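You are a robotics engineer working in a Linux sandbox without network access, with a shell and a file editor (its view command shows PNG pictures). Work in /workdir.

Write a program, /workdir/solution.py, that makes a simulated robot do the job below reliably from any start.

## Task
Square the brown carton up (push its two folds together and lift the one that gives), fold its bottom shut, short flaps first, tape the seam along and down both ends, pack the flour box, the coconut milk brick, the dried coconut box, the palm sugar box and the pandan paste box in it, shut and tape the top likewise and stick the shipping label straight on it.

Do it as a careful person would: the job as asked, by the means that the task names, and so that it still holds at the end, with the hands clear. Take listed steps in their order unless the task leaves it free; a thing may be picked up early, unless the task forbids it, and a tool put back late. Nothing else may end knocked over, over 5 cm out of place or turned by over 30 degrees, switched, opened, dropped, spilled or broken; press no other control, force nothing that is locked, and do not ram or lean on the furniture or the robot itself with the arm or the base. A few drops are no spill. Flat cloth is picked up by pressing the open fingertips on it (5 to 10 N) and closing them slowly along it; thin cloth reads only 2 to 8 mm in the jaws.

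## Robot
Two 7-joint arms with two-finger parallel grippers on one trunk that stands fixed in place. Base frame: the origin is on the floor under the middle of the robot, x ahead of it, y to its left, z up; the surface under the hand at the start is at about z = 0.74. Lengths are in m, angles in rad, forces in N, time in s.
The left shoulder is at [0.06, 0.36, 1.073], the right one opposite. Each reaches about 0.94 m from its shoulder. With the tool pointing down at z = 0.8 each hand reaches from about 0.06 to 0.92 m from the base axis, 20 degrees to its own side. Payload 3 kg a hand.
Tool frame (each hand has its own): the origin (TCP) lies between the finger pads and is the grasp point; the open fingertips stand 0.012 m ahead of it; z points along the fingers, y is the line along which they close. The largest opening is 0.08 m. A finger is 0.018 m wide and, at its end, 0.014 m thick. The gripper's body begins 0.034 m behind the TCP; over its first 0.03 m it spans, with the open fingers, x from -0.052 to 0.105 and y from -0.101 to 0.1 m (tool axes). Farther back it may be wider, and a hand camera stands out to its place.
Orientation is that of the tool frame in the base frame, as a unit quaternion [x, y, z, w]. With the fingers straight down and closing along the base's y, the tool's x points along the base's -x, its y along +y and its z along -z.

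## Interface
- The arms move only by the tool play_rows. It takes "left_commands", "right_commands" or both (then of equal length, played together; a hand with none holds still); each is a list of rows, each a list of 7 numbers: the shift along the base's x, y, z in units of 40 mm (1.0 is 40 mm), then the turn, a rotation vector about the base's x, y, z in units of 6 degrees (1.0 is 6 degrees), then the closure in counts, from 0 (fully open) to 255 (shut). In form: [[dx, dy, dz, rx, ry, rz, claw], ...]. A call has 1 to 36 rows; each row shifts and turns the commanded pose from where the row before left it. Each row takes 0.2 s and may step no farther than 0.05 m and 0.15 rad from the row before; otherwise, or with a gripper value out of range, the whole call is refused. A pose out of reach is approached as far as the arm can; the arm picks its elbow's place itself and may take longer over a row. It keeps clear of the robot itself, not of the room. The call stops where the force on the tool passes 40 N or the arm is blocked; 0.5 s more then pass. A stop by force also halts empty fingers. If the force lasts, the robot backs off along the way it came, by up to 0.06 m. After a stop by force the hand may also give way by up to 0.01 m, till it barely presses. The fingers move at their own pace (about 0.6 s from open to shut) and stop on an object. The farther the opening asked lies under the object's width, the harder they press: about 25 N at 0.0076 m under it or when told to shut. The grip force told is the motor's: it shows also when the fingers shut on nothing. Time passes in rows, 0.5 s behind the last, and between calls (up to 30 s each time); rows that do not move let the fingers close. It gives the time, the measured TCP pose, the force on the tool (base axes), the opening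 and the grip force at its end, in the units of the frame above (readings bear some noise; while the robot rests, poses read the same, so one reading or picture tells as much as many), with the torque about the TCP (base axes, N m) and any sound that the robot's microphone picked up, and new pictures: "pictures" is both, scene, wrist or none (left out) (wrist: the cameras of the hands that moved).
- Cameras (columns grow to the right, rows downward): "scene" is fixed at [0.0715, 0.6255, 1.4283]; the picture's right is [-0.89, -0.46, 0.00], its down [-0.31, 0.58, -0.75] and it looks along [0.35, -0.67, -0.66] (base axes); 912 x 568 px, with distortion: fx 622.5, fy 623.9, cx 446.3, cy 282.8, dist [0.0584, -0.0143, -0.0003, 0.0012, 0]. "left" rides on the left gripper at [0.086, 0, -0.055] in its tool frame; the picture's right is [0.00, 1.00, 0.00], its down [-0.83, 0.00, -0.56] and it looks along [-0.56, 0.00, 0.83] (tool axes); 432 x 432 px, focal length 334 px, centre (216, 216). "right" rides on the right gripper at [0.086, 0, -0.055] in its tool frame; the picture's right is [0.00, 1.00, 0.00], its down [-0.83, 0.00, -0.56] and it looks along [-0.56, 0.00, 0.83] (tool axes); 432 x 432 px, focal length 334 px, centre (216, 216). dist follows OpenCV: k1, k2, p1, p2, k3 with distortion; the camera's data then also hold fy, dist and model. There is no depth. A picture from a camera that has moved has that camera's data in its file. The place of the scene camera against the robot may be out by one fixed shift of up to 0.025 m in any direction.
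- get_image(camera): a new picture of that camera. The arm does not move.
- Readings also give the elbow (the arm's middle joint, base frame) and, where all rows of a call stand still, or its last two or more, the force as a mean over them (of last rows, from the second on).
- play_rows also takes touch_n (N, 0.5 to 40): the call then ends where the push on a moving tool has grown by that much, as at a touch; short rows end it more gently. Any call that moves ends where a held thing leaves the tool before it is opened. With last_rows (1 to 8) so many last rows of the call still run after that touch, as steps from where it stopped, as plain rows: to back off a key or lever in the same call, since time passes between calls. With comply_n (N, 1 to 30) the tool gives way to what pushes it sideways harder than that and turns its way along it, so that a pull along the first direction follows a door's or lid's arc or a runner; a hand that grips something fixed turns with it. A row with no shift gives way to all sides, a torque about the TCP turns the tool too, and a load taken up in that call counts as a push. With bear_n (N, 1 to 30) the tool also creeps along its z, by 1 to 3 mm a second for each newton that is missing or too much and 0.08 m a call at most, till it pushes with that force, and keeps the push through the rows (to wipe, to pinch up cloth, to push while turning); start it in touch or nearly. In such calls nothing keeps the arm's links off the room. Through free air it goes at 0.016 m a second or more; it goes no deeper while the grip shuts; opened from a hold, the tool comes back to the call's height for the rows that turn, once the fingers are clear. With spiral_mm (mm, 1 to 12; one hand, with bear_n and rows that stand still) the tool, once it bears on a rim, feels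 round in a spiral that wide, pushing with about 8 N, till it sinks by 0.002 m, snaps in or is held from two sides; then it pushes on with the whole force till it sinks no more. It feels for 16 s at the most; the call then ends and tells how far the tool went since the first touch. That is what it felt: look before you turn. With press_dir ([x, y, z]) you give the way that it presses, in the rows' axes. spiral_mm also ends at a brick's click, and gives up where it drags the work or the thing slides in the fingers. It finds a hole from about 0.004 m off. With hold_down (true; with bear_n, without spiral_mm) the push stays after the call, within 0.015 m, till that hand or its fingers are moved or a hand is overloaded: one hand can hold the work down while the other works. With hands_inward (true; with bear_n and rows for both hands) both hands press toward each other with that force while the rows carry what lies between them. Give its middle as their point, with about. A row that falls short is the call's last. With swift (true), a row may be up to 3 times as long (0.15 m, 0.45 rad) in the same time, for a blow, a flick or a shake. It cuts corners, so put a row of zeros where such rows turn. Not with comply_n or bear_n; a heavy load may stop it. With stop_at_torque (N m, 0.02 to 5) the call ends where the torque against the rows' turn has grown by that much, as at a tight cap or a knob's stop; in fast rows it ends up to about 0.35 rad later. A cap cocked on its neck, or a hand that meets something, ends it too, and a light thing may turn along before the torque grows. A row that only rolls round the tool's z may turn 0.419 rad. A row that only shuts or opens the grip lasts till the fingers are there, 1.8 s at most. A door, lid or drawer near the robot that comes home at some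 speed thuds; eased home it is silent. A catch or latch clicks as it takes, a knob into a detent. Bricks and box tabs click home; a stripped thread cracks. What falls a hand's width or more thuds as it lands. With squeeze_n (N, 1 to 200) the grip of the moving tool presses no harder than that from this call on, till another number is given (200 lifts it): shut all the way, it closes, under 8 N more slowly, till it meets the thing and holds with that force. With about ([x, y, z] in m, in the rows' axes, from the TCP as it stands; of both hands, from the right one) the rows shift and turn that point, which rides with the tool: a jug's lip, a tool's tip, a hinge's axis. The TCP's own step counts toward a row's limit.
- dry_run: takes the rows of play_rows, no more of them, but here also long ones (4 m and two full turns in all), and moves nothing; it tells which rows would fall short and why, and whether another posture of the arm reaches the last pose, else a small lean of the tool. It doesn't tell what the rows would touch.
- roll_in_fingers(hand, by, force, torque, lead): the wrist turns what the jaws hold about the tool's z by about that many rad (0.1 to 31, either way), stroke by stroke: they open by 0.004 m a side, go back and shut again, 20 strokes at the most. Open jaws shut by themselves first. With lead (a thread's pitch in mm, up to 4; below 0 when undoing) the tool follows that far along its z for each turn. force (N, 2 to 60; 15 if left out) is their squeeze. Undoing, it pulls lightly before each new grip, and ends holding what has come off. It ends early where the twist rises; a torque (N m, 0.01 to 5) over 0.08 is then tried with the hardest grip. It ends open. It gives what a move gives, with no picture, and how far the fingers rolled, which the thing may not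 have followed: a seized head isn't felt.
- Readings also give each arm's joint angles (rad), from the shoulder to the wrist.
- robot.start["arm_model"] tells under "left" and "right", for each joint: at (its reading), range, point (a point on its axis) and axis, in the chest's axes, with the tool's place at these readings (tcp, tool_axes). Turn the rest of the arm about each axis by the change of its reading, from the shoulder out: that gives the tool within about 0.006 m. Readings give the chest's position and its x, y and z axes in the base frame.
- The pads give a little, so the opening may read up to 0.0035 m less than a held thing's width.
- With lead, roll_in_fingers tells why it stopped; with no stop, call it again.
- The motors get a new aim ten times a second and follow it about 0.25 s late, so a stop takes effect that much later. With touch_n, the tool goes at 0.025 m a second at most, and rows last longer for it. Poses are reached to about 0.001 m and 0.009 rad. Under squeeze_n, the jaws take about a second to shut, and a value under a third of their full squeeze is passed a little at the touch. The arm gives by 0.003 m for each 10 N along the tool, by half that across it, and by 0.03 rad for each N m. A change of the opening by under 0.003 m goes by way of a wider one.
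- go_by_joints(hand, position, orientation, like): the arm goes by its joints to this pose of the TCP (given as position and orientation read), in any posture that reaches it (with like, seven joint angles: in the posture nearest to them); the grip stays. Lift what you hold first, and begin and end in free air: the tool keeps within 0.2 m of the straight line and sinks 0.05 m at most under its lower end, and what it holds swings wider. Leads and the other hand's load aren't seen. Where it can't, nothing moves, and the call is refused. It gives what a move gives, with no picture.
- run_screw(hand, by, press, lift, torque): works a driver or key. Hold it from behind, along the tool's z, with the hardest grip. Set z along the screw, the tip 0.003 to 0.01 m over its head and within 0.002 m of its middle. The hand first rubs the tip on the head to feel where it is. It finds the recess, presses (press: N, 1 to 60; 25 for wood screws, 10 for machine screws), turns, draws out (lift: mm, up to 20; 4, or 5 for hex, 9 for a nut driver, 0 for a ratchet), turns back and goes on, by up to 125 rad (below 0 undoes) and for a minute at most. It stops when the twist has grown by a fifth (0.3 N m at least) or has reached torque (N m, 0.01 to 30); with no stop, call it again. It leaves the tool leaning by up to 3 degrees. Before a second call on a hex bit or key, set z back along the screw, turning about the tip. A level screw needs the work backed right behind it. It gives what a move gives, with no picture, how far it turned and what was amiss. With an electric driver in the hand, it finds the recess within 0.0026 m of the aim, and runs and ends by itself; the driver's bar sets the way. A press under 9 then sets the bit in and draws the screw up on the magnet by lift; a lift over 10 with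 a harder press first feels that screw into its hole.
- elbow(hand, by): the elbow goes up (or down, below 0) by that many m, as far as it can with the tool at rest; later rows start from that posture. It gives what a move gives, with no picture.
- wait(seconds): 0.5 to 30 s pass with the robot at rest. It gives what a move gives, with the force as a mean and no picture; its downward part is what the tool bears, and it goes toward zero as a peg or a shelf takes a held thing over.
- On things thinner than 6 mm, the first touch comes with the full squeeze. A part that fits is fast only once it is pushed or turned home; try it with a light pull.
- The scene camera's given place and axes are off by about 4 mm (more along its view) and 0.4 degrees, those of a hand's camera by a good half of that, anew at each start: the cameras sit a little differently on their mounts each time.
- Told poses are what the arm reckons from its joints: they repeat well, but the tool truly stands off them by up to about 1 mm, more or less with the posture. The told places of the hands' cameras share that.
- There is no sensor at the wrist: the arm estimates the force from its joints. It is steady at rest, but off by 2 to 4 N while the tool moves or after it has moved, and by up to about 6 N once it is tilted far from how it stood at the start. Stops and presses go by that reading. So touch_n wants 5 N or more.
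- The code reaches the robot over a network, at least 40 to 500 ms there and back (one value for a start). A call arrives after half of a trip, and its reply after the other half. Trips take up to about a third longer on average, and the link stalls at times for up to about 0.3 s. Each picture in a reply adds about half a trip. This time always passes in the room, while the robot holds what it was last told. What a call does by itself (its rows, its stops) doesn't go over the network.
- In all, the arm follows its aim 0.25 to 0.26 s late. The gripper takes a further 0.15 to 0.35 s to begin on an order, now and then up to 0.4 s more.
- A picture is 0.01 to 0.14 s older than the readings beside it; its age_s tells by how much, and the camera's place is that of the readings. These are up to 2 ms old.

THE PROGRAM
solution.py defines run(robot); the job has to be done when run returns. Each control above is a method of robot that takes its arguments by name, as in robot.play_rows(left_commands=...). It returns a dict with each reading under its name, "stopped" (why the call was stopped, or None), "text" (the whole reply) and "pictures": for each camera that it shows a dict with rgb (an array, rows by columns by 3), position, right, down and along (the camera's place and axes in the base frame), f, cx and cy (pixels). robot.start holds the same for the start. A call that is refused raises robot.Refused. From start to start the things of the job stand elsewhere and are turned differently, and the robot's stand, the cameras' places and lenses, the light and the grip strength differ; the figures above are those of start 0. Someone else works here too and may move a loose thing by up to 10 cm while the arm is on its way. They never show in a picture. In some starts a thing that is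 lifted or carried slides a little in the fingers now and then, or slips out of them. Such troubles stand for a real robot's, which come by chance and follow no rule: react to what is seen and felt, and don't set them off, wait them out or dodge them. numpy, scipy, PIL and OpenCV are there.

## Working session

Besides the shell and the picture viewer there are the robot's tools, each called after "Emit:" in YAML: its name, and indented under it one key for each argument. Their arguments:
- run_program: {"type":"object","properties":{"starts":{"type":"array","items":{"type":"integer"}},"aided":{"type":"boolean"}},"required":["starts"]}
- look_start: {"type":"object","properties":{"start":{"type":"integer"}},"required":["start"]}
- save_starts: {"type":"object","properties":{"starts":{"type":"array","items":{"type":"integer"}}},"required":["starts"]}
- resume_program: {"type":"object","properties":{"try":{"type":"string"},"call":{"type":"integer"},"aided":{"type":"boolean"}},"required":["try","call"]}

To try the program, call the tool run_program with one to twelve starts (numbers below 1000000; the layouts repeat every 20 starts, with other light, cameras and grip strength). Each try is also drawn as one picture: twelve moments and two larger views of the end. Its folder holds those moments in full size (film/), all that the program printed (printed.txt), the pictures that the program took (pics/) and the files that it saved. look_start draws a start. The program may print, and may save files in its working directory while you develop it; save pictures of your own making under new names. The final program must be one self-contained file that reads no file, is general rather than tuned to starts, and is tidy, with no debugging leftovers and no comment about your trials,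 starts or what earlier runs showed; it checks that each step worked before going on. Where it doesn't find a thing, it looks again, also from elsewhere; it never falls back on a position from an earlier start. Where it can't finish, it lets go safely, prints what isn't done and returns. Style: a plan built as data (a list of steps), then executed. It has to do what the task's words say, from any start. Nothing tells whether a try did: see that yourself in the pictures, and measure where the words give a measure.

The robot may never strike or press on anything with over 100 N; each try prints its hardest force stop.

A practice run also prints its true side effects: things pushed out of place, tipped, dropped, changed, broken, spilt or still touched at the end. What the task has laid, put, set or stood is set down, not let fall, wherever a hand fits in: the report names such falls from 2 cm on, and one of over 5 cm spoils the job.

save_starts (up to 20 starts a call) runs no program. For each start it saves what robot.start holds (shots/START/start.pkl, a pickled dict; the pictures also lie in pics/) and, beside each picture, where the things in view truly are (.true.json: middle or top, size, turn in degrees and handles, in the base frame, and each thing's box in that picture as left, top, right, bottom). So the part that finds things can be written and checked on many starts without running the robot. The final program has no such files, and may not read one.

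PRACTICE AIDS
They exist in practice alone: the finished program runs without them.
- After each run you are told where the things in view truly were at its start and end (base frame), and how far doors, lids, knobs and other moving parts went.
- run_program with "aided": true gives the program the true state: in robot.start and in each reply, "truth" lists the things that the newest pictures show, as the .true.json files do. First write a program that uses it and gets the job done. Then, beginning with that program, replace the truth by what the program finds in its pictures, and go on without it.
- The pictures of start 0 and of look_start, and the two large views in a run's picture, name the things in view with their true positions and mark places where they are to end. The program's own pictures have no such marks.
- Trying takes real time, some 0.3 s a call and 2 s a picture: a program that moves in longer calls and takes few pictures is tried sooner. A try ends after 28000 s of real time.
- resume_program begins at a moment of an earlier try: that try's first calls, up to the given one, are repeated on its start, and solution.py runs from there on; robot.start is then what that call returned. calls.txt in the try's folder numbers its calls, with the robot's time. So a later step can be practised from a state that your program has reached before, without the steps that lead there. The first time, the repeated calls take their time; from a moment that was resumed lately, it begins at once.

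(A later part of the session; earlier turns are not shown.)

```bash
cd /workdir; cat src/core.py src/dev.py src/consts.py
```

```text
import math

import cv2
import numpy as np
from scipy.spatial.transform import Rotation as Rot

A = np.array
UP = A([0., 0., 1.])
HANDS = ('left', 'right')
DOWN = A([[-1., 0., 0.], [0., 1., 0.], [0., 0., -1.]])
TIP = 0.012                                   # fingertips ahead of the TCP
CAM_AT = A([0.086, 0., -0.055])               # hand camera in the tool frame
CAM_AXES = np.column_stack([[0, 1, 0], [-0.828, 0, -0.5607], [-0.5607, 0, 0.828]])


class Trouble(Exception):
    """A step did not work out."""


class Slipped(Trouble):
    """A held thing left the fingers."""


def sd(deg):
    return np.sin(np.radians(deg))


def cd(deg):
    return np.cos(np.radians(deg))


def unit(v):
    v = A(v, float)
    return v / np.linalg.norm(v)


def turn(axis, deg):
    return Rot.from_rotvec(unit(axis) * math.radians(deg)).as_matrix()


def heading(deg):
    return A([cd(deg), sd(deg), 0.])


def bearing(v):
    return math.degrees(math.atan2(v[1], v[0]))


def wrap(deg, period=360.):
    return (deg + period / 2) % period - period / 2


def angle_between(R0, R1):
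    return math.degrees(Rot.from_matrix(R1 @ R0.T).magnitude())


def tool(z, camera):
    """Tool orientation with the fingers along z and the camera on the given side."""
    z = unit(z)
    x = unit(A(camera, float) - z * (A(camera, float) @ z))
    return np.column_stack([x, np.cross(z, x), z])


def view_pose(eye, target, right=(0, 1, 0)):
    """Tool pose that puts the hand's camera at eye, looking at target."""
    along = unit(A(target) - A(eye))
    r = unit(A(right, float) - along * (A(right, float) @ along))
    R = Rot.from_matrix(np.column_stack([r, np.cross(along, r), along]) @ CAM_AXES.T).as_matrix()
    return A(eye) - R @ CAM_AT, R


def claw(opening):
    return int(round(np.clip(255 * (1 - opening / 0.08), 0, 255)))


class Arms:
    """Moves to absolute poses on top of play_rows; keeps the commanded pose of each hand."""

    def __init__(self, robot):
        self.robot = robot
        self.last = robot.start
        self.sounds = ''
        self.p, self.R, self.c = {}, {}, {}
        for h in HANDS:
            self.sync(h)
            self.c[h] = 255 if self.last[h + '_finger_force'] > 3 else claw(self.width(h))

    def call(self, control, **arguments):
        watchdog()
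        reply = getattr(self.robot, control)(**arguments)
        self.last = {**self.last, **reply}
        self.sounds += ' '.join(line for line in reply['text'].split('\n') if line.startswith('heard'))
        return reply

    def pos(self, h):
        return A(self.last[h + '_position'], float)

    def rot(self, h):
        return Rot.from_quat(self.last[h + '_orientation']).as_matrix()

    def force(self, h):
        return A(self.last[h + '_ft_force'], float)

    def width(self, h):
        return self.last[h + '_gripper_width']

    def joints(self, h):
        return A(self.last[h + '_joint angles'], float)

    def sync(self, h):
        self.p[h], self.R[h] = self.pos(h), self.rot(h)

    def _interpolate(self, paths, step, spin):
        """Poses and closures row by row; a waypoint is (position, orientation[, closure]), None for no change."""
        now = {h: (self.p[h], self.R[h], self.c[h]) for h in paths}
        rows = []
        for k in range(max(map(len, paths.values()))):
            legs, n = {}, 1
            for h, path in paths.items():
                p0, R0, c0 = now[h]
                w = path[min(k, len(path) - 1)]
                p = p0 if w[0] is None else A(w[0], float)
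                R = R0 if w[1] is None else w[1]
                c = w[2] if len(w) > 2 else c0
                rv = Rot.from_matrix(R @ R0.T).as_rotvec()
                n = max(n, math.ceil(np.linalg.norm(p - p0) / step - 1e-6), math.ceil(np.linalg.norm(rv) / spin - 1e-6))
                legs[h], now[h] = (p0, p - p0, R0, rv, c), (p, R, c)
            for i in range(1, n + 1):
                rows.append({h: (p0 + d * i / n, Rot.from_rotvec(rv * i / n).as_matrix() @ R0, c)
                             for h, (p0, d, R0, rv, c) in legs.items()})
        return rows

    def _commands(self, rows):
        out = {}
        for h in rows[0]:
            p0, R0, out[h + '_commands'] = self.p[h], self.R[h], []
            for row in rows:
                p, R, c = row[h]
                rv = Rot.from_matrix(R @ R0.T).as_rotvec()
                out[h + '_commands'].append([*map(float, (p - p0) / 0.04), *map(float, np.degrees(rv) / 6), int(c)])
                p0, R0 = p, R
        return out

    def path(self, left=None, right=None, step=0.04, spin=0.12, hold=0, pictures=None, roughly=False, **options):
        """Follows the waypoints. True if a touch that was asked for ended the move; any other stop is trouble."""
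        paths = {h: v for h, v in (('left', left), ('right', right)) if v is not None}
        rows = self._interpolate(paths, step, spin)
        rows += rows[-1:] * hold
        for first in range(0, len(rows), 36):
            chunk = rows[first:first + 36]
            final = first + 36 >= len(rows)
            extra = {'pictures': pictures} if pictures and final else {}
            reply = self.call('play_rows', **self._commands(chunk), **extra, **options)
            why = reply['stopped']
            for h in paths:
                self.p[h], self.R[h], self.c[h] = chunk[-1][h]
            if why:
                note('STOPPED', why)
                touched, slipped = 'as was asked' in why, 'left the tool' in why
                for h in paths if touched or slipped else HANDS:
                    self.sync(h)
                if touched:
                    return True
                raise (Slipped if slipped else Trouble)(why)
            for h in paths:
                if f'{h} hand out of reach' in reply['text']:
                    note('SHORT', [l[:160] for l in reply['text'].split('\n') if 'short' in l])
                    missed = np.linalg.norm(self.pos(h) - self.p[h]) > 0.009 or angle_between(self.rot(h), self.R[h]) > 1.6
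                    self.sync(h)
                    if missed and roughly:
                        return False
                    if missed:
                        raise Trouble(f'the {h} hand cannot get there')
        return False

    def go(self, h, p=None, R=None, c=None, **kw):
        return self.path(**{h: [(p, R) if c is None else (p, R, c)]}, **kw)

    def by(self, h, d, **kw):
        return self.go(h, self.p[h] + A(d), **kw)

    def grip(self, h, c, **kw):
        return self.go(h, None, None, c, **kw)

    def wait(self, seconds):
        self.call('wait', seconds=seconds)

    def picture(self, camera):
        return self.call('get_image', camera=camera)['pictures'][camera]
import time, pickle, os, re, traceback, io
_log = open('log.txt', 'w')
def note(*a):
    print(*a, file=_log); _log.flush()
f3 = lambda v, n=0: " ".join(f"{x:.{n}f}" for x in v)
_t0 = time.time(); _calls = [0]; LIMIT = [1500, 3000]; LAST = 99; STATE = None; STEP = [0]; _snaps = [0]; _heard = ['']; KNOWN = {}; TRUST = 1
def watchdog():
    _calls[0] += 1
    if _calls[0] > LIMIT[0] or time.time() - _t0 > LIMIT[1]:
        note('WATCHDOG', _calls, time.time() - _t0); os._exit(3)
def show(b, tag='', hands=HANDS):
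    o = f"  [{tag}] #{_calls[0]}"
    for h in hands:
        lo, hi = A([-2.862,-1.728,-2.862,.105,-2.862,-.576,-3.648]), A([2.862,1.728,2.862,3.037,2.862,3.124,2.077]); q = b.joints(h); m = np.minimum(q - lo, hi - q)
        o += f" |{h[0].upper()} {f3(b.pos(h)*1000)} F {f3(b.force(h),0)} w{b.width(h)*1000:.0f}" + (f" j{m.argmin()+1}:{m.min():.2f}" if m.min() < .15 else '')
    if b.sounds != _heard[0]: o += ' ' + ' '.join(re.findall(r'snap|rip|thud|click|crack', b.sounds[len(_heard[0]):] if b.sounds.startswith(_heard[0]) else b.sounds))
    _heard[0] = b.sounds
    note(o)
def T(b, name):
    l = [t for t in b.last.get('truth', []) if t['name'] == name]
    return l[0] if l else None
def true_carton(b):
    side = {'front': (0, 0.0868), 'back': (0, -0.0868), 'left': (-0.1218, 0), 'right': (0.1218, 0)}
    X, Y, o = [], [], ''
    for t in sorted(b.last.get('truth', []), key=lambda t: t['name'][::-1]):
        w = t['name'].split()
        if w[:2] != ['brown', 'carton'] or w[-1] == 'inside': continue
        if len(w) == 2: X.append([*side['front'], 0]); Y.append(t['centre']); continue
        if w[2] not in side: continue
        if w[3] == 'wall': X.append([*side[w[2]], 0]); Y.append(t['centre'])
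        else:
            X.append([*side[w[2]], (0.051 if w[2] in ('front', 'back') else 0.047) * (1 if w[3] == 'top' else -1)]); Y.append(t['pivot'])
        if 'now' in t and abs(t['now']) > 1.5 and abs(t['now'] - 90) > 1.5 or w[3] == 'wall' and w[2] == 'right': o += f" {w[2][0]}{w[3][0].upper()}={t.get('now', 0):.0f}"
    X, Y = A(X), A(Y)
    if b.roll == 0 and b.shear < 90:
        t = T(b, 'brown carton')
        return (A([*t['centre'][:2], TABLE, t['yaw']]) if t else None), o
    if len(X) < 3 or np.linalg.matrix_rank(X - X.mean(0), 0.02) < 2: return None, o
    R = Rot.align_vectors(Y - Y.mean(0), X - X.mean(0))[0].as_matrix(); c = Y.mean(0) - R @ X.mean(0); res = np.abs(X@R.T+c-Y).max()
    return (A([*c[:2], TABLE, wrap(bearing(R[:,0]) + 90, 180) - 90]) if res < .006 else None), f"z {c[2]*1000-740:.0f} up {R[2,2]:.2f} res {res*1000:.0f}{o}"
def vouch(b, name, place, score, tol):
    o, true = '', None
    if name == 'carton': true, o = true_carton(b)
    else:
        t = T(b, {'gun': 'red tape gun', 'label': 'shipping label'}.get(name, name))
        if t:
            true = A([*(t['handles'][0] if name == 'gun' else t['centre'])[:2], place[2], t['yaw'] + 90 * (name == 'label')]); o = f"z {t['centre'][2]*1000-740:.0f}"
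    line = f"   {name[:9]} {score:.2f} @ {f3(place[:2]*1000)} {place[3]:.0f}"
    if true is not None:
        e = place - true; e[3] = wrap(e[3], 180 if name in BOXES else 360); bad = np.linalg.norm(e[:2]) > tol or abs(e[3]) > tol * 600
        line += f" err {f3(e[:2]*1000,1)} {e[3]:.1f}" + (' !!' if bad else '')
        if bad and TRUST == 0: place = true
    note(line, o, f'(s{_snaps[0]})')
    return place
def vouch_gun(b, grip, grasp):
    t = T(b, 'red tape gun')
    if t: note('   gun in hand', f3((A(t['handles'][0]) - b.pos('right')) @ b.rot('right') @ grasp.T * 1000 + grip * 1000, 1), f3((A(t['centre']) - b.pos('right')) @ b.rot('right') @ grasp.T * 1000 + grip * 1000, 1))
def state(b):
    return {k: v for k, v in vars(b).items() if k not in ('robot', 'last', 'sounds')}
def snap(b, h, view):
    _snaps[0] += 1; p = dict(b.last['pictures'][h]); p['rgb'] = cv2.imencode('.png', np.ascontiguousarray(p['rgb']))[1]
    pickle.dump(dict(p, truth=b.last.get('truth'), state=state(b), step=STEP[0], hands={k: (b.pos(k), b.rot(k), b.width(k)) for k in HANDS}), open(f's{_snaps[0]:03d}_{STEP[0]:02d}{h[0]}.pkl', 'wb'))
def spy(b, target, u, far):
    keep = b.p['right'], b.R['right']
    b.go('right', *view_pose(target + u * 0.2 + UP * 0.13 - far * 0.06, target, -far), 0, roughly=True); b.view('right')
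    note('   label', T(b, 'shipping label')); b.go('right', *keep)
def begin(b, number, title):
    STEP[0] = number; note(f"{number} {title} #{_calls[0]} t={b.last['clock']:.0f} real={time.time()-_t0:.0f}")
    pickle.dump((number, _calls[0], state(b)), open(f'state{number:02d}.pk', 'wb'))
def restore(b):
    if STATE is None: return 0
    number, _calls[0], s = pickle.loads(STATE); vars(b).update(s)
    return number
def failed(b, trouble):
    note('TROUBLE', [f'{f.name}:{f.lineno}' for f in traceback.extract_tb(trouble.__traceback__)[1:]], str(trouble)[:200]); show(b, 'trouble')


TABLE = 0.74
LENGTH, WIDTH, BOARD = 0.24, 0.17, 0.0035     # carton: hinge to hinge, and its board
FLAP = 0.086
RIM = 0.051                                   # hinges of the long flaps from the carton's middle
SHORT_RIM = 0.047                             # hinges of the short flaps
STAND = {0: 0.0883, -90: 0.136, 90: 0.0535}   # its middle over the table: on its side, bottom up, top up
BOXES = {'flour box': (0.12, 0.055, 0.04), 'coconut milk brick': (0.08, 0.05, 0.036), 'dried coconut box': (0.10, 0.055, 0.038),
         'palm sugar box': (0.07, 0.052, 0.034), 'pandan paste box': (0.085, 0.034, 0.034)}
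LABEL, FEEDER = (0.114, 0.076), (0.118, 0.12, 0.075)
FEEDER_BEHIND = 0.0255                        # the feeder's middle from the label's
GUN_LEVEL = 0.029                             # the gun's middle plane over the table
ROLL, ROLLER = A([0.129, 0.025, 0.]), A([0.235, -0.034, 0.])   # from the handle's middle: x to the head, z up as it lies
ROLL_RADIUS, ROLLER_RADIUS = 0.055, 0.012
```

```bash
cd /workdir; cat src/carton.py
```

```text
SQUARING_SHIFT = 0.085                        # the carton slides this far to the right as it rises, away from the boxes
RESTING = (60, 50)                            # where folded short and long flaps spring back to
CLAMP_OPENING = 0.03


def left_stop(c, u, a):
    """The left hand as a stop behind the lower left fold, while the end walls stand at a degrees."""
    lean, high = np.interp(a, [85, 106], [8, 17]), np.interp(a, [85, 106], [0, 0.011])
    R, heel = tool(u * sd(lean) - UP * cd(lean), -u), A([-0.009, 0, TIP])
    body = [R @ ([-0.052, 0, z] - heel) for z in (-0.05, -0.088)]
    along = min(0, *((q[2] + high) * cd(a) / sd(a) - q @ u for q in body))
    return c + u * (along - LENGTH / 2 - 0.004) + UP * (high + 0.004) - R @ heel, R


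def vee(c, u, a, out=0., lift=0., gap=0.034):
    """The right hand with the upper right fold between its fingertips."""
    slope, mid = max(a / 2, 40), u * cd(a / 2) + UP * sd(a / 2)
    wall, axis = u * cd(a) + UP * sd(a), u * cd(slope) + UP * sd(slope)
    fold = c + u * LENGTH / 2 + UP * BOARD + wall * WIDTH + mid * BOARD / sd(a / 2)
    tips = fold - (u * cd(a - slope) + wall * cd(slope)) * gap / 2 / sd(a)
    return tips + axis * (TIP + out) + UP * lift, tool(-axis, np.cross(u, UP)), claw(gap)


def clamp(centre, yaw, roll, spin, grip, gap):
    """Both hands against the end walls; grip: the spot on them, toward the top and toward the wall that was uppermost."""
    u = heading(yaw)
    at = centre + turn(u, roll) @ (heading(yaw + 90) * grip[0] + UP * grip[1])
    return {h: (at + s * u * (LENGTH / 2 + BOARD + 0.0143 + gap), turn(u, spin) @ tool(-s * u - UP, s * u - UP), claw(CLAMP_OPENING))
            for h, s in SIDES}


def flap_push(rim, u, side, angle, clear=0.):
    """Shut fingers on a long flap (side -1 near, +1 far) that stands at this angle."""
    w = np.cross(UP, u) * side
    azimuth, lean = (-50, 40) if side > 0 else (-70, 25)
    ahead = turn(UP, azimuth) @ -w
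    R = tool(ahead * sd(lean) - UP * cd(lean), -ahead)
    up, out = UP * cd(angle) - w * sd(angle), w * cd(angle) + UP * sd(angle)
    point = rim + w * WIDTH / 2 + u * side * 0.04 + up * np.interp(angle, [20, 70, 90], [0.072, 0.042, 0.034]) + out * (BOARD + clear)
    foremost = min(R @ A([x, y, 0]) @ out for x in (-0.008, 0.008) for y in (-0.014, 0.014))
    return point - R[:, 2] * TIP - out * foremost, R, 255


class Folder(Bench):
    """Squares, turns and folds the carton."""

    def both(self, poses, **options):
        return self.path(**{h: [pose[h] for pose in poses] for h in HANDS}, **options)

    def base(self):
        c, u, _ = self.carton()
        return A([*c[:2], TABLE]), u

    def measure_shear(self, angles):
        """The right camera looks into the carton's open end to see how far its end walls have risen."""
        c, u = self.base()
        target = c + u * 0.07 + UP * 0.07
        views = self.look(right=view_pose(target + np.cross(u, UP) * 0.2 + UP * 0.27, target, -u))
        found = [(*fit(views, carton_shape(0, a), self.places['carton'], 0.02, 5, starts=1), a) for a in angles]
        self.places['carton'], score, self.shear = max(found, key=lambda f: f[1])
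        note('   shear', self.shear, ' '.join(f'{f[1]:.2f}' for f in found))  #dev
        self.places['carton'] = vouch(self, 'carton', self.places['carton'], score, 0.004)  #dev

    def push_folds_together(self):
        """Pushes the folds together, lifts the right one and swings the end walls past upright."""
        for _ in range(3):
            c, u = self.base()
            if self.match_carton(self.look(**{h: (c + u * (0.085 + s * 0.16) + UP * 0.25, tool(-UP, s * u)) for h, s in SIDES})) < 0.03:
                break
        c, u = self.base()
        z = u * sd(8) - UP * cd(8)
        beside = {'left': c - u * (LENGTH / 2 + 0.013) + UP * 0.003, 'right': c + u * (LENGTH / 2 + WIDTH + 0.015) + UP * 0.005}

        def hands(inward, up, clearing=0.):
            return {h: (beside[h] - s * u * inward - u * clearing * (s < 0) + UP * up - z * TIP, tool(z, s * u), 110) for h, s in SIDES}

        self.both([hands(0.02, 0.1), hands(0.02, 0.03)])
        self.both([hands(0.02, 0.015), hands(0, 0.015, 0.008), hands(0, 0.012), hands(0, 0)], step=0.004, hold=1)
        show(self, 'beside')  #dev
        require(self.by('right', -u * 0.03, step=0.002, touch_n=7), 'the folds were not where they were seen')
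        fold = self.p['right'] + self.R['right'] @ A([-0.009, 0, 0.006]) - u * 0.003
        show(self, 'touch')  #dev
        self.by('right', -u * 0.005, step=0.002)
        self.by('right', UP * 0.012, step=0.003)
        self.by('right', -u * 0.012, step=0.002, hold=2)
        show(self, 'given')  #dev

        def swing(a, shift, most):
            lean = np.interp(a, [10, 60, 120], [-8, -5, 0])
            Ra = tool(-u * sd(lean) - UP * cd(lean), u)
            contact = A([-0.009, 0, np.interp(most, [75, 103], [0.006, -0.008])])
            at = fold + u * (shift + WIDTH * (cd(a) - cd(2))) + UP * WIDTH * (sd(a) - sd(2))
            return {'left': left_stop(c + u * shift, u, a), 'right': (at - Ra @ contact, Ra)}

        self.both([swing(a, np.interp(a, [30, 90], [0, SQUARING_SHIFT]), a) for a in range(13, 107, 3)], hold=1)
        show(self, 'risen')  #dev
        self.wait(20)
        self.both([swing(a, SQUARING_SHIFT, 106) for a in range(103, 38, -3)])
        self.by('right', u * 0.03 + UP * 0.07)
        self.places['carton'] = self.places['carton'] + [*(u * SQUARING_SHIFT), 0]
        self.shear = 55
        self.measure_shear([2, 15, *range(30, 80, 4)])
        require(self.shear > 20, 'the carton has stayed flat')

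    def set_square(self):
        """Takes the raised fold between the fingertips and bends the creases well past square, so that they stay."""
        c, u = self.base()

        def swing(start, end, lift, with_stop):
            angles = list(np.linspace(start, end, int(abs(end - start) / 3) + 2)[1:])
            while angles:
                try:
                    return self.path(right=[vee(c, u, a, 0, lift(a)) for a in angles],
                                     left=[left_stop(c, u, a) for a in angles] if with_stop else None)
                except Slipped:                       # the fold shifts between the fingertips, which do not grip it
                    angles = angles[1 + int(np.argmin([np.linalg.norm(vee(c, u, a)[0] - self.p['right']) for a in angles])):]

        stop, R = left_stop(c, u, self.shear)
        if np.linalg.norm(self.p['left'] - stop) > 0.04:
            self.travel(110, left=(stop - u * 0.02 + UP * 0.05, R))
        self.path(left=[(stop, R)], right=[vee(c, u, self.shear, 0.1, 0.04), vee(c, u, self.shear, 0.05)], step=0.03)
        self.go('right', *vee(c, u, self.shear, 0.002), step=0.01)
        show(self, 'vee')  #dev
        swing(self.shear, 108, lambda a: np.interp(a, [96, 108], [0.002, 0]), True)
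        show(self, '112')  #dev
        self.by('left', -u * 0.02 + UP * 0.03, step=0.01)
        self.path(left=[(self.p['left'] - u * 0.03 + UP * 0.12, None), (c - u * 0.18 + UP * 0.3 + [0.03, 0, 0], tool(-UP, -u))])
        swing(108, 133, lambda a: 0, False)
        show(self, '133')  #dev
        self.wait(30)
        swing(133, 82, lambda a: np.interp(a, [85, 105], [0.012, 0]), False)
        self.go('right', *vee(c, u, 82, 0.06, 0.012))
        self.measure_shear([*range(50, 86, 5), 90])
        require(self.shear >= 85, 'the carton does not stay square')
        self.shear = 90

    def free_spot(self, yaw, roll, hands, nearest, elbow_room):
        """The handiest spot for the carton that leaves room for it and for hands at these poses, given about the origin."""
        deep = WIDTH + 2 * BOARD if roll else 2 * (RIM + FLAP)
        footprint = A(spread(UP * (TABLE + 0.003), LENGTH + 2 * BOARD, deep))[::2] @ turn(UP, yaw).T
        points = np.vstack([footprint, *(hand_hull(pose, CLAMP_OPENING) for pose in hands)])
        spots = A([(x, y, 0) for x in np.arange(max(nearest, self.front + 0.115), self.back - 0.15, 0.01) for y in np.arange(-0.2, 0.01, 0.01)])
        room = self.room(spots[:, None] + points, self.blocks(['carton'], elbow_room))
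        best = (np.minimum(room, 0.012) - 0.6 * np.sum((spots[:, :2] - HANDY) ** 2, axis=1)).argmax()
        note('   spot', f3(spots[best, :2] * 1000), 'room', round(room[best] * 1000))  #dev
        return spots[best]

    def move_carton(self, yaw, roll, spins, grip, nearest=0.38, elbow_room=()):
        """Clamps the carton between the hands, lifts it, turns it to this yaw and roll and sets it down on a free spot."""
        self.measure_carton()
        start, from_yaw, from_roll = self.carton()[0], self.places['carton'][3], self.roll
        end = UP * (TABLE + STAND[roll] + 0.0005)
        end = end + self.free_spot(yaw, roll, clamp(end, yaw, roll, spins[1], grip, 0.008).values(), nearest, elbow_room)
        if roll == from_roll and np.linalg.norm(end - start) < 0.015 and abs(yaw - from_yaw) < 4:
            return
        high = start[2] + 0.047 if roll == from_roll else TABLE + 0.185

        def at(k, z, gap=-0.003, spin=None):
            centre = A([*(start + (end - start) * k)[:2], z])
            spin = np.interp(k, [0, 1], spins) if spin is None else spin
            return clamp(centre, from_yaw + (yaw - from_yaw) * k, from_roll + (roll - from_roll) * k, spin, grip, gap)

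        self.both([at(0, start[2] + 0.15, 0.035, max(spins[0], -25)), at(0, start[2] + 0.08, 0.02), at(0, start[2], 0.012)])
        self.both([at(0, start[2])], step=0.004, hold=3)
        show(self, 'clamp')  #dev
        self.both([at(0, high)], step=0.02)
        self.both([at(k, high) for k in np.linspace(0, 1, 19)[1:]] + [at(1, end[2] + 0.012)], step=0.02)
        show(self, 'turned')  #dev
        self.roll, self.places['carton'] = roll, A([*end[:2], TABLE, yaw])
        self.both([at(1, end[2])], step=0.003, hold=2)
        show(self, 'down')  #dev
        self.both([at(1, end[2], 0.006)], step=0.002)
        self.both([at(1, end[2] + 0.02, 0.012), at(1, end[2] + 0.08, 0.025), at(1, end[2] + 0.15, 0.04, max(spins[1], -25))], step=0.03)

    def turn_over(self, roll, spins, grip, nearest):
        self.move_carton(-90, roll, spins, grip, nearest)

    def carry(self, yaw, nearest, elbow_room):
        self.move_carton(yaw, self.roll, (-25, -25), (0.028 if self.roll > 0 else -0.014, 0), nearest, elbow_room)

    def fold_short_flaps(self, beyond):
        """Both hands fold the short flaps in from the ends, that many degrees past level, and hold them till they set."""
        self.measure_carton()
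        c, u, _ = self.carton()

        def hands(inward, height, slope):
            poses = {}
            for h, s in SIDES:
                R = tool(-s * u * cd(slope) - UP * sd(slope), -UP)
                poses[h] = c + s * u * (LENGTH / 2 - inward) + UP * (SHORT_RIM + height) - R @ A([0.009, 0, TIP]), R, claw(0.03)
            return poses

        self.both([hands(-0.07, 0.13, 35), hands(-0.04, 0.07, 25), hands(-0.02, 0.05, 25)])
        self.both([hands(0.012, 0.046, 25), hands(0.028, 0.032, 25), hands(0.028, BOARD, 25)], step=0.006)
        self.both([hands(0.028 * cd(a) + BOARD * sd(a), BOARD * cd(a) - 0.028 * sd(a), max(25, a + 3)) for a in (beyond / 2, beyond)], step=0.003)
        show(self, 'tucked')  #dev
        self.wait(15)
        self.both([hands(0.025, 0.01, 30), hands(0, 0.06, 25)], step=0.01)
        self.both([hands(-0.06, 0.14, 40)])
        self.flaps[self.roll > 0][0] = RESTING[0]

    def fold_long_flaps(self):
        """The left hand holds both short flaps down until the far flap lies on them, then folds the near one."""
        self.measure_carton()
        c, u, far = self.carton()
        rim = c + UP * RIM
        hold = rim - far * 0.05 + UP * (TIP - 0.004)
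        fold = [(a, 0.) for a in range(0, 91, 10)] + [(90, -0.002)]

        def push(side, angle, clear=0.):
            return flap_push(rim, u, side, angle, clear)

        self.path(right=[(push(1, 0, 0.04)[0] + UP * 0.07 + u * 0.12, turn(UP, 60) @ DOWN, 255)],
                  left=[(hold + far * 0.015 + UP * 0.14, tool(-UP, -far), 0)], squeeze_n=200)
        self.go('left', hold + far * 0.015 + UP * 0.045, step=0.02)
        self.path(left=[(hold + far * 0.012 + UP * 0.028, None), (hold + far * 0.003 + UP * 0.015, None), (hold, None)], step=0.008, hold=1)
        show(self, 'straddle')  #dev
        self.path(right=[(None, push(1, 0)[1]), push(1, 0, 0.04), push(1, 0, 0.015)])
        self.path(right=[push(1, *w) for w in fold], step=0.008, hold=1)
        show(self, 'far shut')  #dev
        self.path(left=[(hold + far * 0.008 + UP * 0.02, None), (hold + far * 0.008 + UP * 0.12, None)], step=0.02)
        self.path(left=[(push(-1, 0, 0.04)[0] + UP * 0.07, *push(-1, 0)[1:]), push(-1, 0, 0.015)])
        self.path(left=[push(-1, *w) for w in fold], step=0.008, hold=1)
        show(self, 'near shut')  #dev
        self.wait(20)
        self.path(**{h: [push(s, a) for a in (75, 60, 45, 35)] + [(push(s, 35, 0.03)[0] + UP * 0.06 + s * u * 0.1, None)] for h, s in SIDES}, step=0.015)
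        self.flaps[self.roll > 0][1] = RESTING[1]
```

```bash
cd /workdir; cat src/bench.py src/plan.py
```

```text
SIDES = (('left', -1), ('right', 1))
PARKED = {'left': A([0.40, 0.33, 1.08]), 'right': A([0.42, -0.42, 1.08])}
HANDY = A([0.48, -0.10])                      # where both arms work on the carton with most ease
LEAST_SCORE = {'carton': 0.15, 'gun': 0.9, 'label': 0.8, **dict.fromkeys(BOXES, 0.62)}
LEAFLET_SLOPE = 63


def require(condition, complaint):
    if not condition:
        raise Trouble(complaint)


def hand_hull(pose, opening):
    """Points on the outside of a hand at this pose."""
    points = [(x, y * (opening / 2 + out), z) for x in (-0.009, 0.009) for y in (-1, 1) for out, z in ((0, TIP), (0.014, TIP), (0.026, -0.025))]
    points += [(x * (0.032 if abs(y) < 0.06 else 0.02), y, z) for x in (-1, 1) for y in np.linspace(-0.102, 0.102, 9) for z in (-0.037, -0.11)]
    points += [(-0.052, y, z) for y in (-0.018, 0.018) for z in (-0.05, -0.088)]
    points += [(x, y, z) for x in (0.08, 0.11) for y in (-0.013, 0.013) for z in (-0.055, -0.085)]
    points += ring((0, 0, -0.15), 0.05, 8) + ring((0, 0, -0.21), 0.06, 8)
    return pose[0] + A(points) @ pose[1].T


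def wrist_yaw(R):
    """How far a hand is turned about the vertical, counted through the middle of the wrist's range."""
    x, y, z, w = Rot.from_matrix(R @ DOWN.T).as_quat()
    return wrap(2 * math.degrees(math.atan2(z, w)) - 35) + 35


class Bench(Arms):
    """What is known of the things on the table, how to look at them and how to get about between them."""

    def __init__(self, robot):
        super().__init__(robot)
        self.offsets = {h: [] for h in HANDS}
        self.places, self.sizes = {}, dict(BOXES)     # a place is (x, y, z, yaw)
        self.front, self.back = 0.25, 0.67            # the table's edge and the leaflet's foot, until they are seen
        self.roll, self.shear, self.flaps = 0, 2, [[0, 0], [0, 0]]
        self.packed, self.held = [], None

    def carton(self):
        """Its middle, the direction along it to the right and the direction across it, away from the robot."""
        x, y, _, yaw = self.places['carton']
        return A([x, y, TABLE + STAND[self.roll]]), heading(yaw), heading(yaw + 90)

    def carton_top(self):
        if self.roll == 0:
            return TABLE + 2 * BOARD + WIDTH * sd(self.shear)
        return TABLE + STAND[self.roll] + RIM + BOARD + FLAP * cd(self.flaps[self.roll > 0][1])

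    def blocks(self, without=(), elbow_room=()):
        """The things in the way as (place, middle, length, width, height); elbow_room adds what a hand needs to take them."""
        parts = {'label': [((FEEDER_BEHIND, 0), *FEEDER), ((0, 0), *LABEL, FEEDER[2])],
                 'gun': [((0, 0), 0.13, 0.024, 0.042), (ROLL[:2], 0.105, 0.105, 0.058), ((0.21, -0.005), 0.08, 0.085, 0.058)],
                 'carton': [((0, 0), LENGTH + 2 * BOARD, WIDTH + 2 * BOARD, self.carton_top() - TABLE)],
                 **{name: [((0, 0), *size)] for name, size in self.sizes.items() if name not in self.packed}}
        for name in elbow_room:
            if name in parts:
                parts[name].append(((0, 0), 0.07, 0.21, 0.01))
        return [(self.places[name], *part) for name in parts if name not in without for part in parts[name]]

    def room(self, points, blocks):
        """The least distance of each set of points from the blocks and the leaflet."""
        room = (self.back - points[..., 0]) * sd(LEAFLET_SLOPE) + (points[..., 2] - TABLE) * cd(LEAFLET_SLOPE)
        for place, middle, length, width, height in blocks:
            beyond = np.abs((points - place[:3]) @ turn(UP, place[3]) - [*middle, 0]) - [length / 2, width / 2, height]
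            room = np.minimum(room, np.linalg.norm(np.maximum(beyond, 0), axis=-1) + np.minimum(beyond.max(-1), 0))
        return room.min(-1)

    def route(self, h, p, R, closure=None):
        """Waypoints to a pose through the free air over the carton and short of the shelf."""
        height = self.carton_top() + (0.08 if self.held else 0.055)

        def climb(q):
            x = min(q[0], self.back - 0.12)
            return [A([q[0], q[1], max(q[2], 0.91)]), A([x, q[1], max(q[2], 0.98)]), A([x, q[1], max(q[2], height, 0.98)])]

        closure = self.c[h] if closure is None else closure
        if np.linalg.norm(p - self.p[h]) < 0.06 and angle_between(R, self.R[h]) < 45:
            return [(p, R, closure)] * 4
        up, down = climb(self.p[h]), climb(p)[::-1]
        midway = turn(UP, (wrist_yaw(self.R[h]) + wrist_yaw(R)) / 2) @ DOWN
        return [*((q, None) for q in up), ((up[-1] + down[0]) / 2, midway, closure), *((q, R) for q in down), (p, R)]

    def travel(self, closure=None, roughly=False, **poses):
        self.path(**{h: self.route(h, *pose, closure) for h, pose in poses.items()}, step=0.048, spin=0.145, hold=1, roughly=roughly)

    def view(self, h):
        view = View(self.picture(h), self.offsets[h], self.width(h) > 0.079)
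        snap(self, h, view)  #dev
        return view

    def look(self, **poses):
        self.travel(0, True, **poses)
        return [self.view(h) for h in poses]

    def shape(self, name):
        if name in BOXES:
            return box_shape(name, self.sizes[name])
        return carton_shape(self.roll, self.shear, self.flaps) if name == 'carton' else gun_shape() if name == 'gun' else label_shape()

    def overview(self, left, right):
        """Both cameras over the table, each given as (eye, x of the spot that it looks at)."""
        return self.look(**{h: view_pose(eye, [x, eye[1], TABLE]) for h, (eye, x) in (('left', left), ('right', right))})

    def search(self, names, aside=0., views=()):
        """Looks over the whole table for these things; aside moves the viewpoints."""
        x = self.front + 0.16
        views = [*views, *self.overview(([x + 0.02, 0.12 + aside, 1.15], x + 0.2), ([x - 0.02, -0.45 + aside, 1.18], x + 0.1))]
        if len(views) < 4:
            views += self.overview(([x - 0.1, 0.22 + aside, 1.22], x + 0.06), ([x - 0.08, -0.16 + aside, 1.25], x + 0.1))
        for name in names:
            swing = 90 if name in BOXES else 70
            found = [fit([view], self.shape(name), [x + 0.07, view.eye[1], TABLE, 0], 0.26, swing, 0.009) for view in views]
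            self.places[name], score = max(found, key=lambda f: f[1])
            self.places[name] = vouch(self, name, self.places[name], score, 0.02)  #dev

    def survey(self):
        """Finds the table's edge, the flat carton and everything that is needed."""
        for aside in (0, 0.06, -0.06):
            poses = {'left': view_pose([0.33, 0.20 + aside, 1.22], [0.52, 0.18 + aside, TABLE]),
                     'right': view_pose([0.33, -0.14 + aside, 1.25], [0.50, -0.12 + aside, TABLE])}
            self.path(**{h: [(*pose, 0)] for h, pose in poses.items()}, hold=2, roughly=True)
            views = [self.view(h) for h in HANDS]
            self.places['carton'], score = fit(views, self.shape('carton'), [0.48, -0.03, TABLE, -90], 0.17, 30, 0.008)
            self.places['carton'] = vouch(self, 'carton', self.places['carton'], score, 0.02)  #dev
            if score > LEAST_SCORE['carton']:
                break
        require(score > LEAST_SCORE['carton'], 'the carton is not to be seen')
        x, y = self.places['carton'][:2]
        self.front = table_edge(views[:1], (x - 0.26, x - 0.08), (y + 0.16, 0.45), -1)
        self.back = table_edge(views[1:], (self.front + 0.39, self.front + 0.47), (-0.22, -0.02), 1)
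        note('front', round(self.front, 3), 'back', round(self.back, 3))  #dev
        self.search([*BOXES, 'gun', 'label'], views=views)
        self.gun_home = self.places['gun']

    def find(self, name, close_view):
        """Looks at a thing from close by, following it until it is where the last look had it."""
        for attempt in range(6):
            expected = self.places[name]
            h, pose = close_view(expected)
            views = self.look(**{h: pose})
            place, score = fit(views, self.shape(name), expected, 0.12, 90 if name in BOXES else 45, 0.006)
            if name in BOXES and score < 0.9:
                place, score = self.match_tipped(name, views, place, score)
            place = vouch(self, name, place, score, 0.005)  #dev
            if score < LEAST_SCORE[name]:
                self.search([name], (0, 0.07, -0.07)[attempt % 3])
                continue
            self.places[name] = place
            if np.linalg.norm(place[:2] - expected[:2]) < 0.025 and abs(wrap(place[3] - expected[3], 180)) < 25:
                return place
        raise Trouble(f'the {name} is not to be seen')

    def match_tipped(self, name, views, place, score):
        """The best match of a box that may have come to lie on another face."""
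        length, width, height = BOXES[name]
        best = score + 0.1
        for size in {(length, width, height), (length, height, width), (width, height, length)} - {self.sizes[name]}:
            other, other_score = fit(views, box_shape(name, size), self.places[name], 0.12, 90, 0.006)
            note('      tipped?', size, round(other_score, 2))  #dev
            if other_score > best:
                place, score, best, self.sizes[name] = other, other_score, other_score, size
        return place, score

    def match_carton(self, views):
        shape, expected = self.shape('carton'), self.places['carton']
        place, score = max(fit(views, shape, expected, 0.02, 6, 0.004), fit(views, shape, expected, 0.11, 25, 0.008), key=lambda f: f[1])
        place = vouch(self, 'carton', place, score, 0.003)  #dev
        require(score > LEAST_SCORE['carton'], 'the carton is not to be seen')
        self.places['carton'] = place
        return np.linalg.norm(place[:2] - expected[:2])

    def measure_carton(self):
        """Both hands look at the carton from over its ends, where they are ready to take it."""
        for _ in range(3):
            c, u, _ = self.carton()
            over = A([*c[:2], min(self.carton_top() + 0.245, 1.14)])
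            views = self.look(**{h: (over + s * u * 0.135, tool(-UP, s * u)) for h, s in SIDES})
            if self.match_carton(views) < 0.04:
                break
        return views


PLAN = [
    ('find everything', 'survey', ()),
    ('push the folds together', 'push_folds_together', ()),
    ('set the carton square', 'set_square', ()),
    ('turn it bottom up', 'turn_over', (-90, (0, -90), (-0.014, 0.02), 0.40)),
    ('fold the short bottom flaps', 'fold_short_flaps', (30,)),
    ('fold the long bottom flaps', 'fold_long_flaps', ()),
    ('swing it round for the gun', 'carry', (-55, 0.40, ['gun'])),
    ('tape the bottom', 'tape', ()),
    ('put the gun back', 'put_gun_back', ()),
    ('swing it back', 'carry', (-90, 0.40, [])),
    ('turn it on its side', 'turn_over', (0, (-90, 0), (-0.014, 0.02), 0.40)),
    ('turn it top up', 'turn_over', (90, (-90, 0), (0.033, 0.05), 0.44)),
    ('set it clear of the boxes', 'carry', (-90, 0.38, list(BOXES))),
    ('pack the flour box', 'pack', ('flour box', 7, -1, None)),
    ('pack the coconut milk brick', 'pack', ('coconut milk brick', 8, 1, None)),
    ('pack the dried coconut box', 'pack', ('dried coconut box', 8, 0, None)),
    ('pack the palm sugar box', 'pack', ('palm sugar box', 8, 1, 'coconut milk brick')),
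    ('pack the pandan paste box', 'pack', ('pandan paste box', 4, 0, 'dried coconut box')),
    ('set it within easy reach', 'carry', (-90, 0.44, [])),
    ('fold the short top flaps', 'fold_short_flaps', (26,)),
    ('fold the long top flaps', 'fold_long_flaps', ()),
    ('swing it round for the gun', 'carry', (-55, 0.46, ['gun'])),
    ('tape the top', 'tape', ()),
    ('put the gun back', 'put_gun_back', ()),
    ('stick the label on', 'stick_label', ()),
    ('take the hands away', 'park', ()),
]
ATTEMPTS = 3


def run(robot):
    worker = Labeller(robot)
    first = restore(worker)  #dev
    for number, (title, skill, arguments) in enumerate(PLAN):
        if number < first or number > LAST: continue  #dev
        begin(worker, number, title)  #dev
        for attempt in range(ATTEMPTS):
            try:
                getattr(worker, skill)(*arguments)
                break
            except (Trouble, robot.Refused) as trouble:
                failed(worker, trouble)  #dev
                print(f'{title}: {trouble}'.split(';')[0])
                worker.recover()
        else:
            return  #dev
            print('Not done: ' + '; '.join(step[0] for step in PLAN[number:]))
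            return
    begin(worker, 99, 'end')  #dev
```

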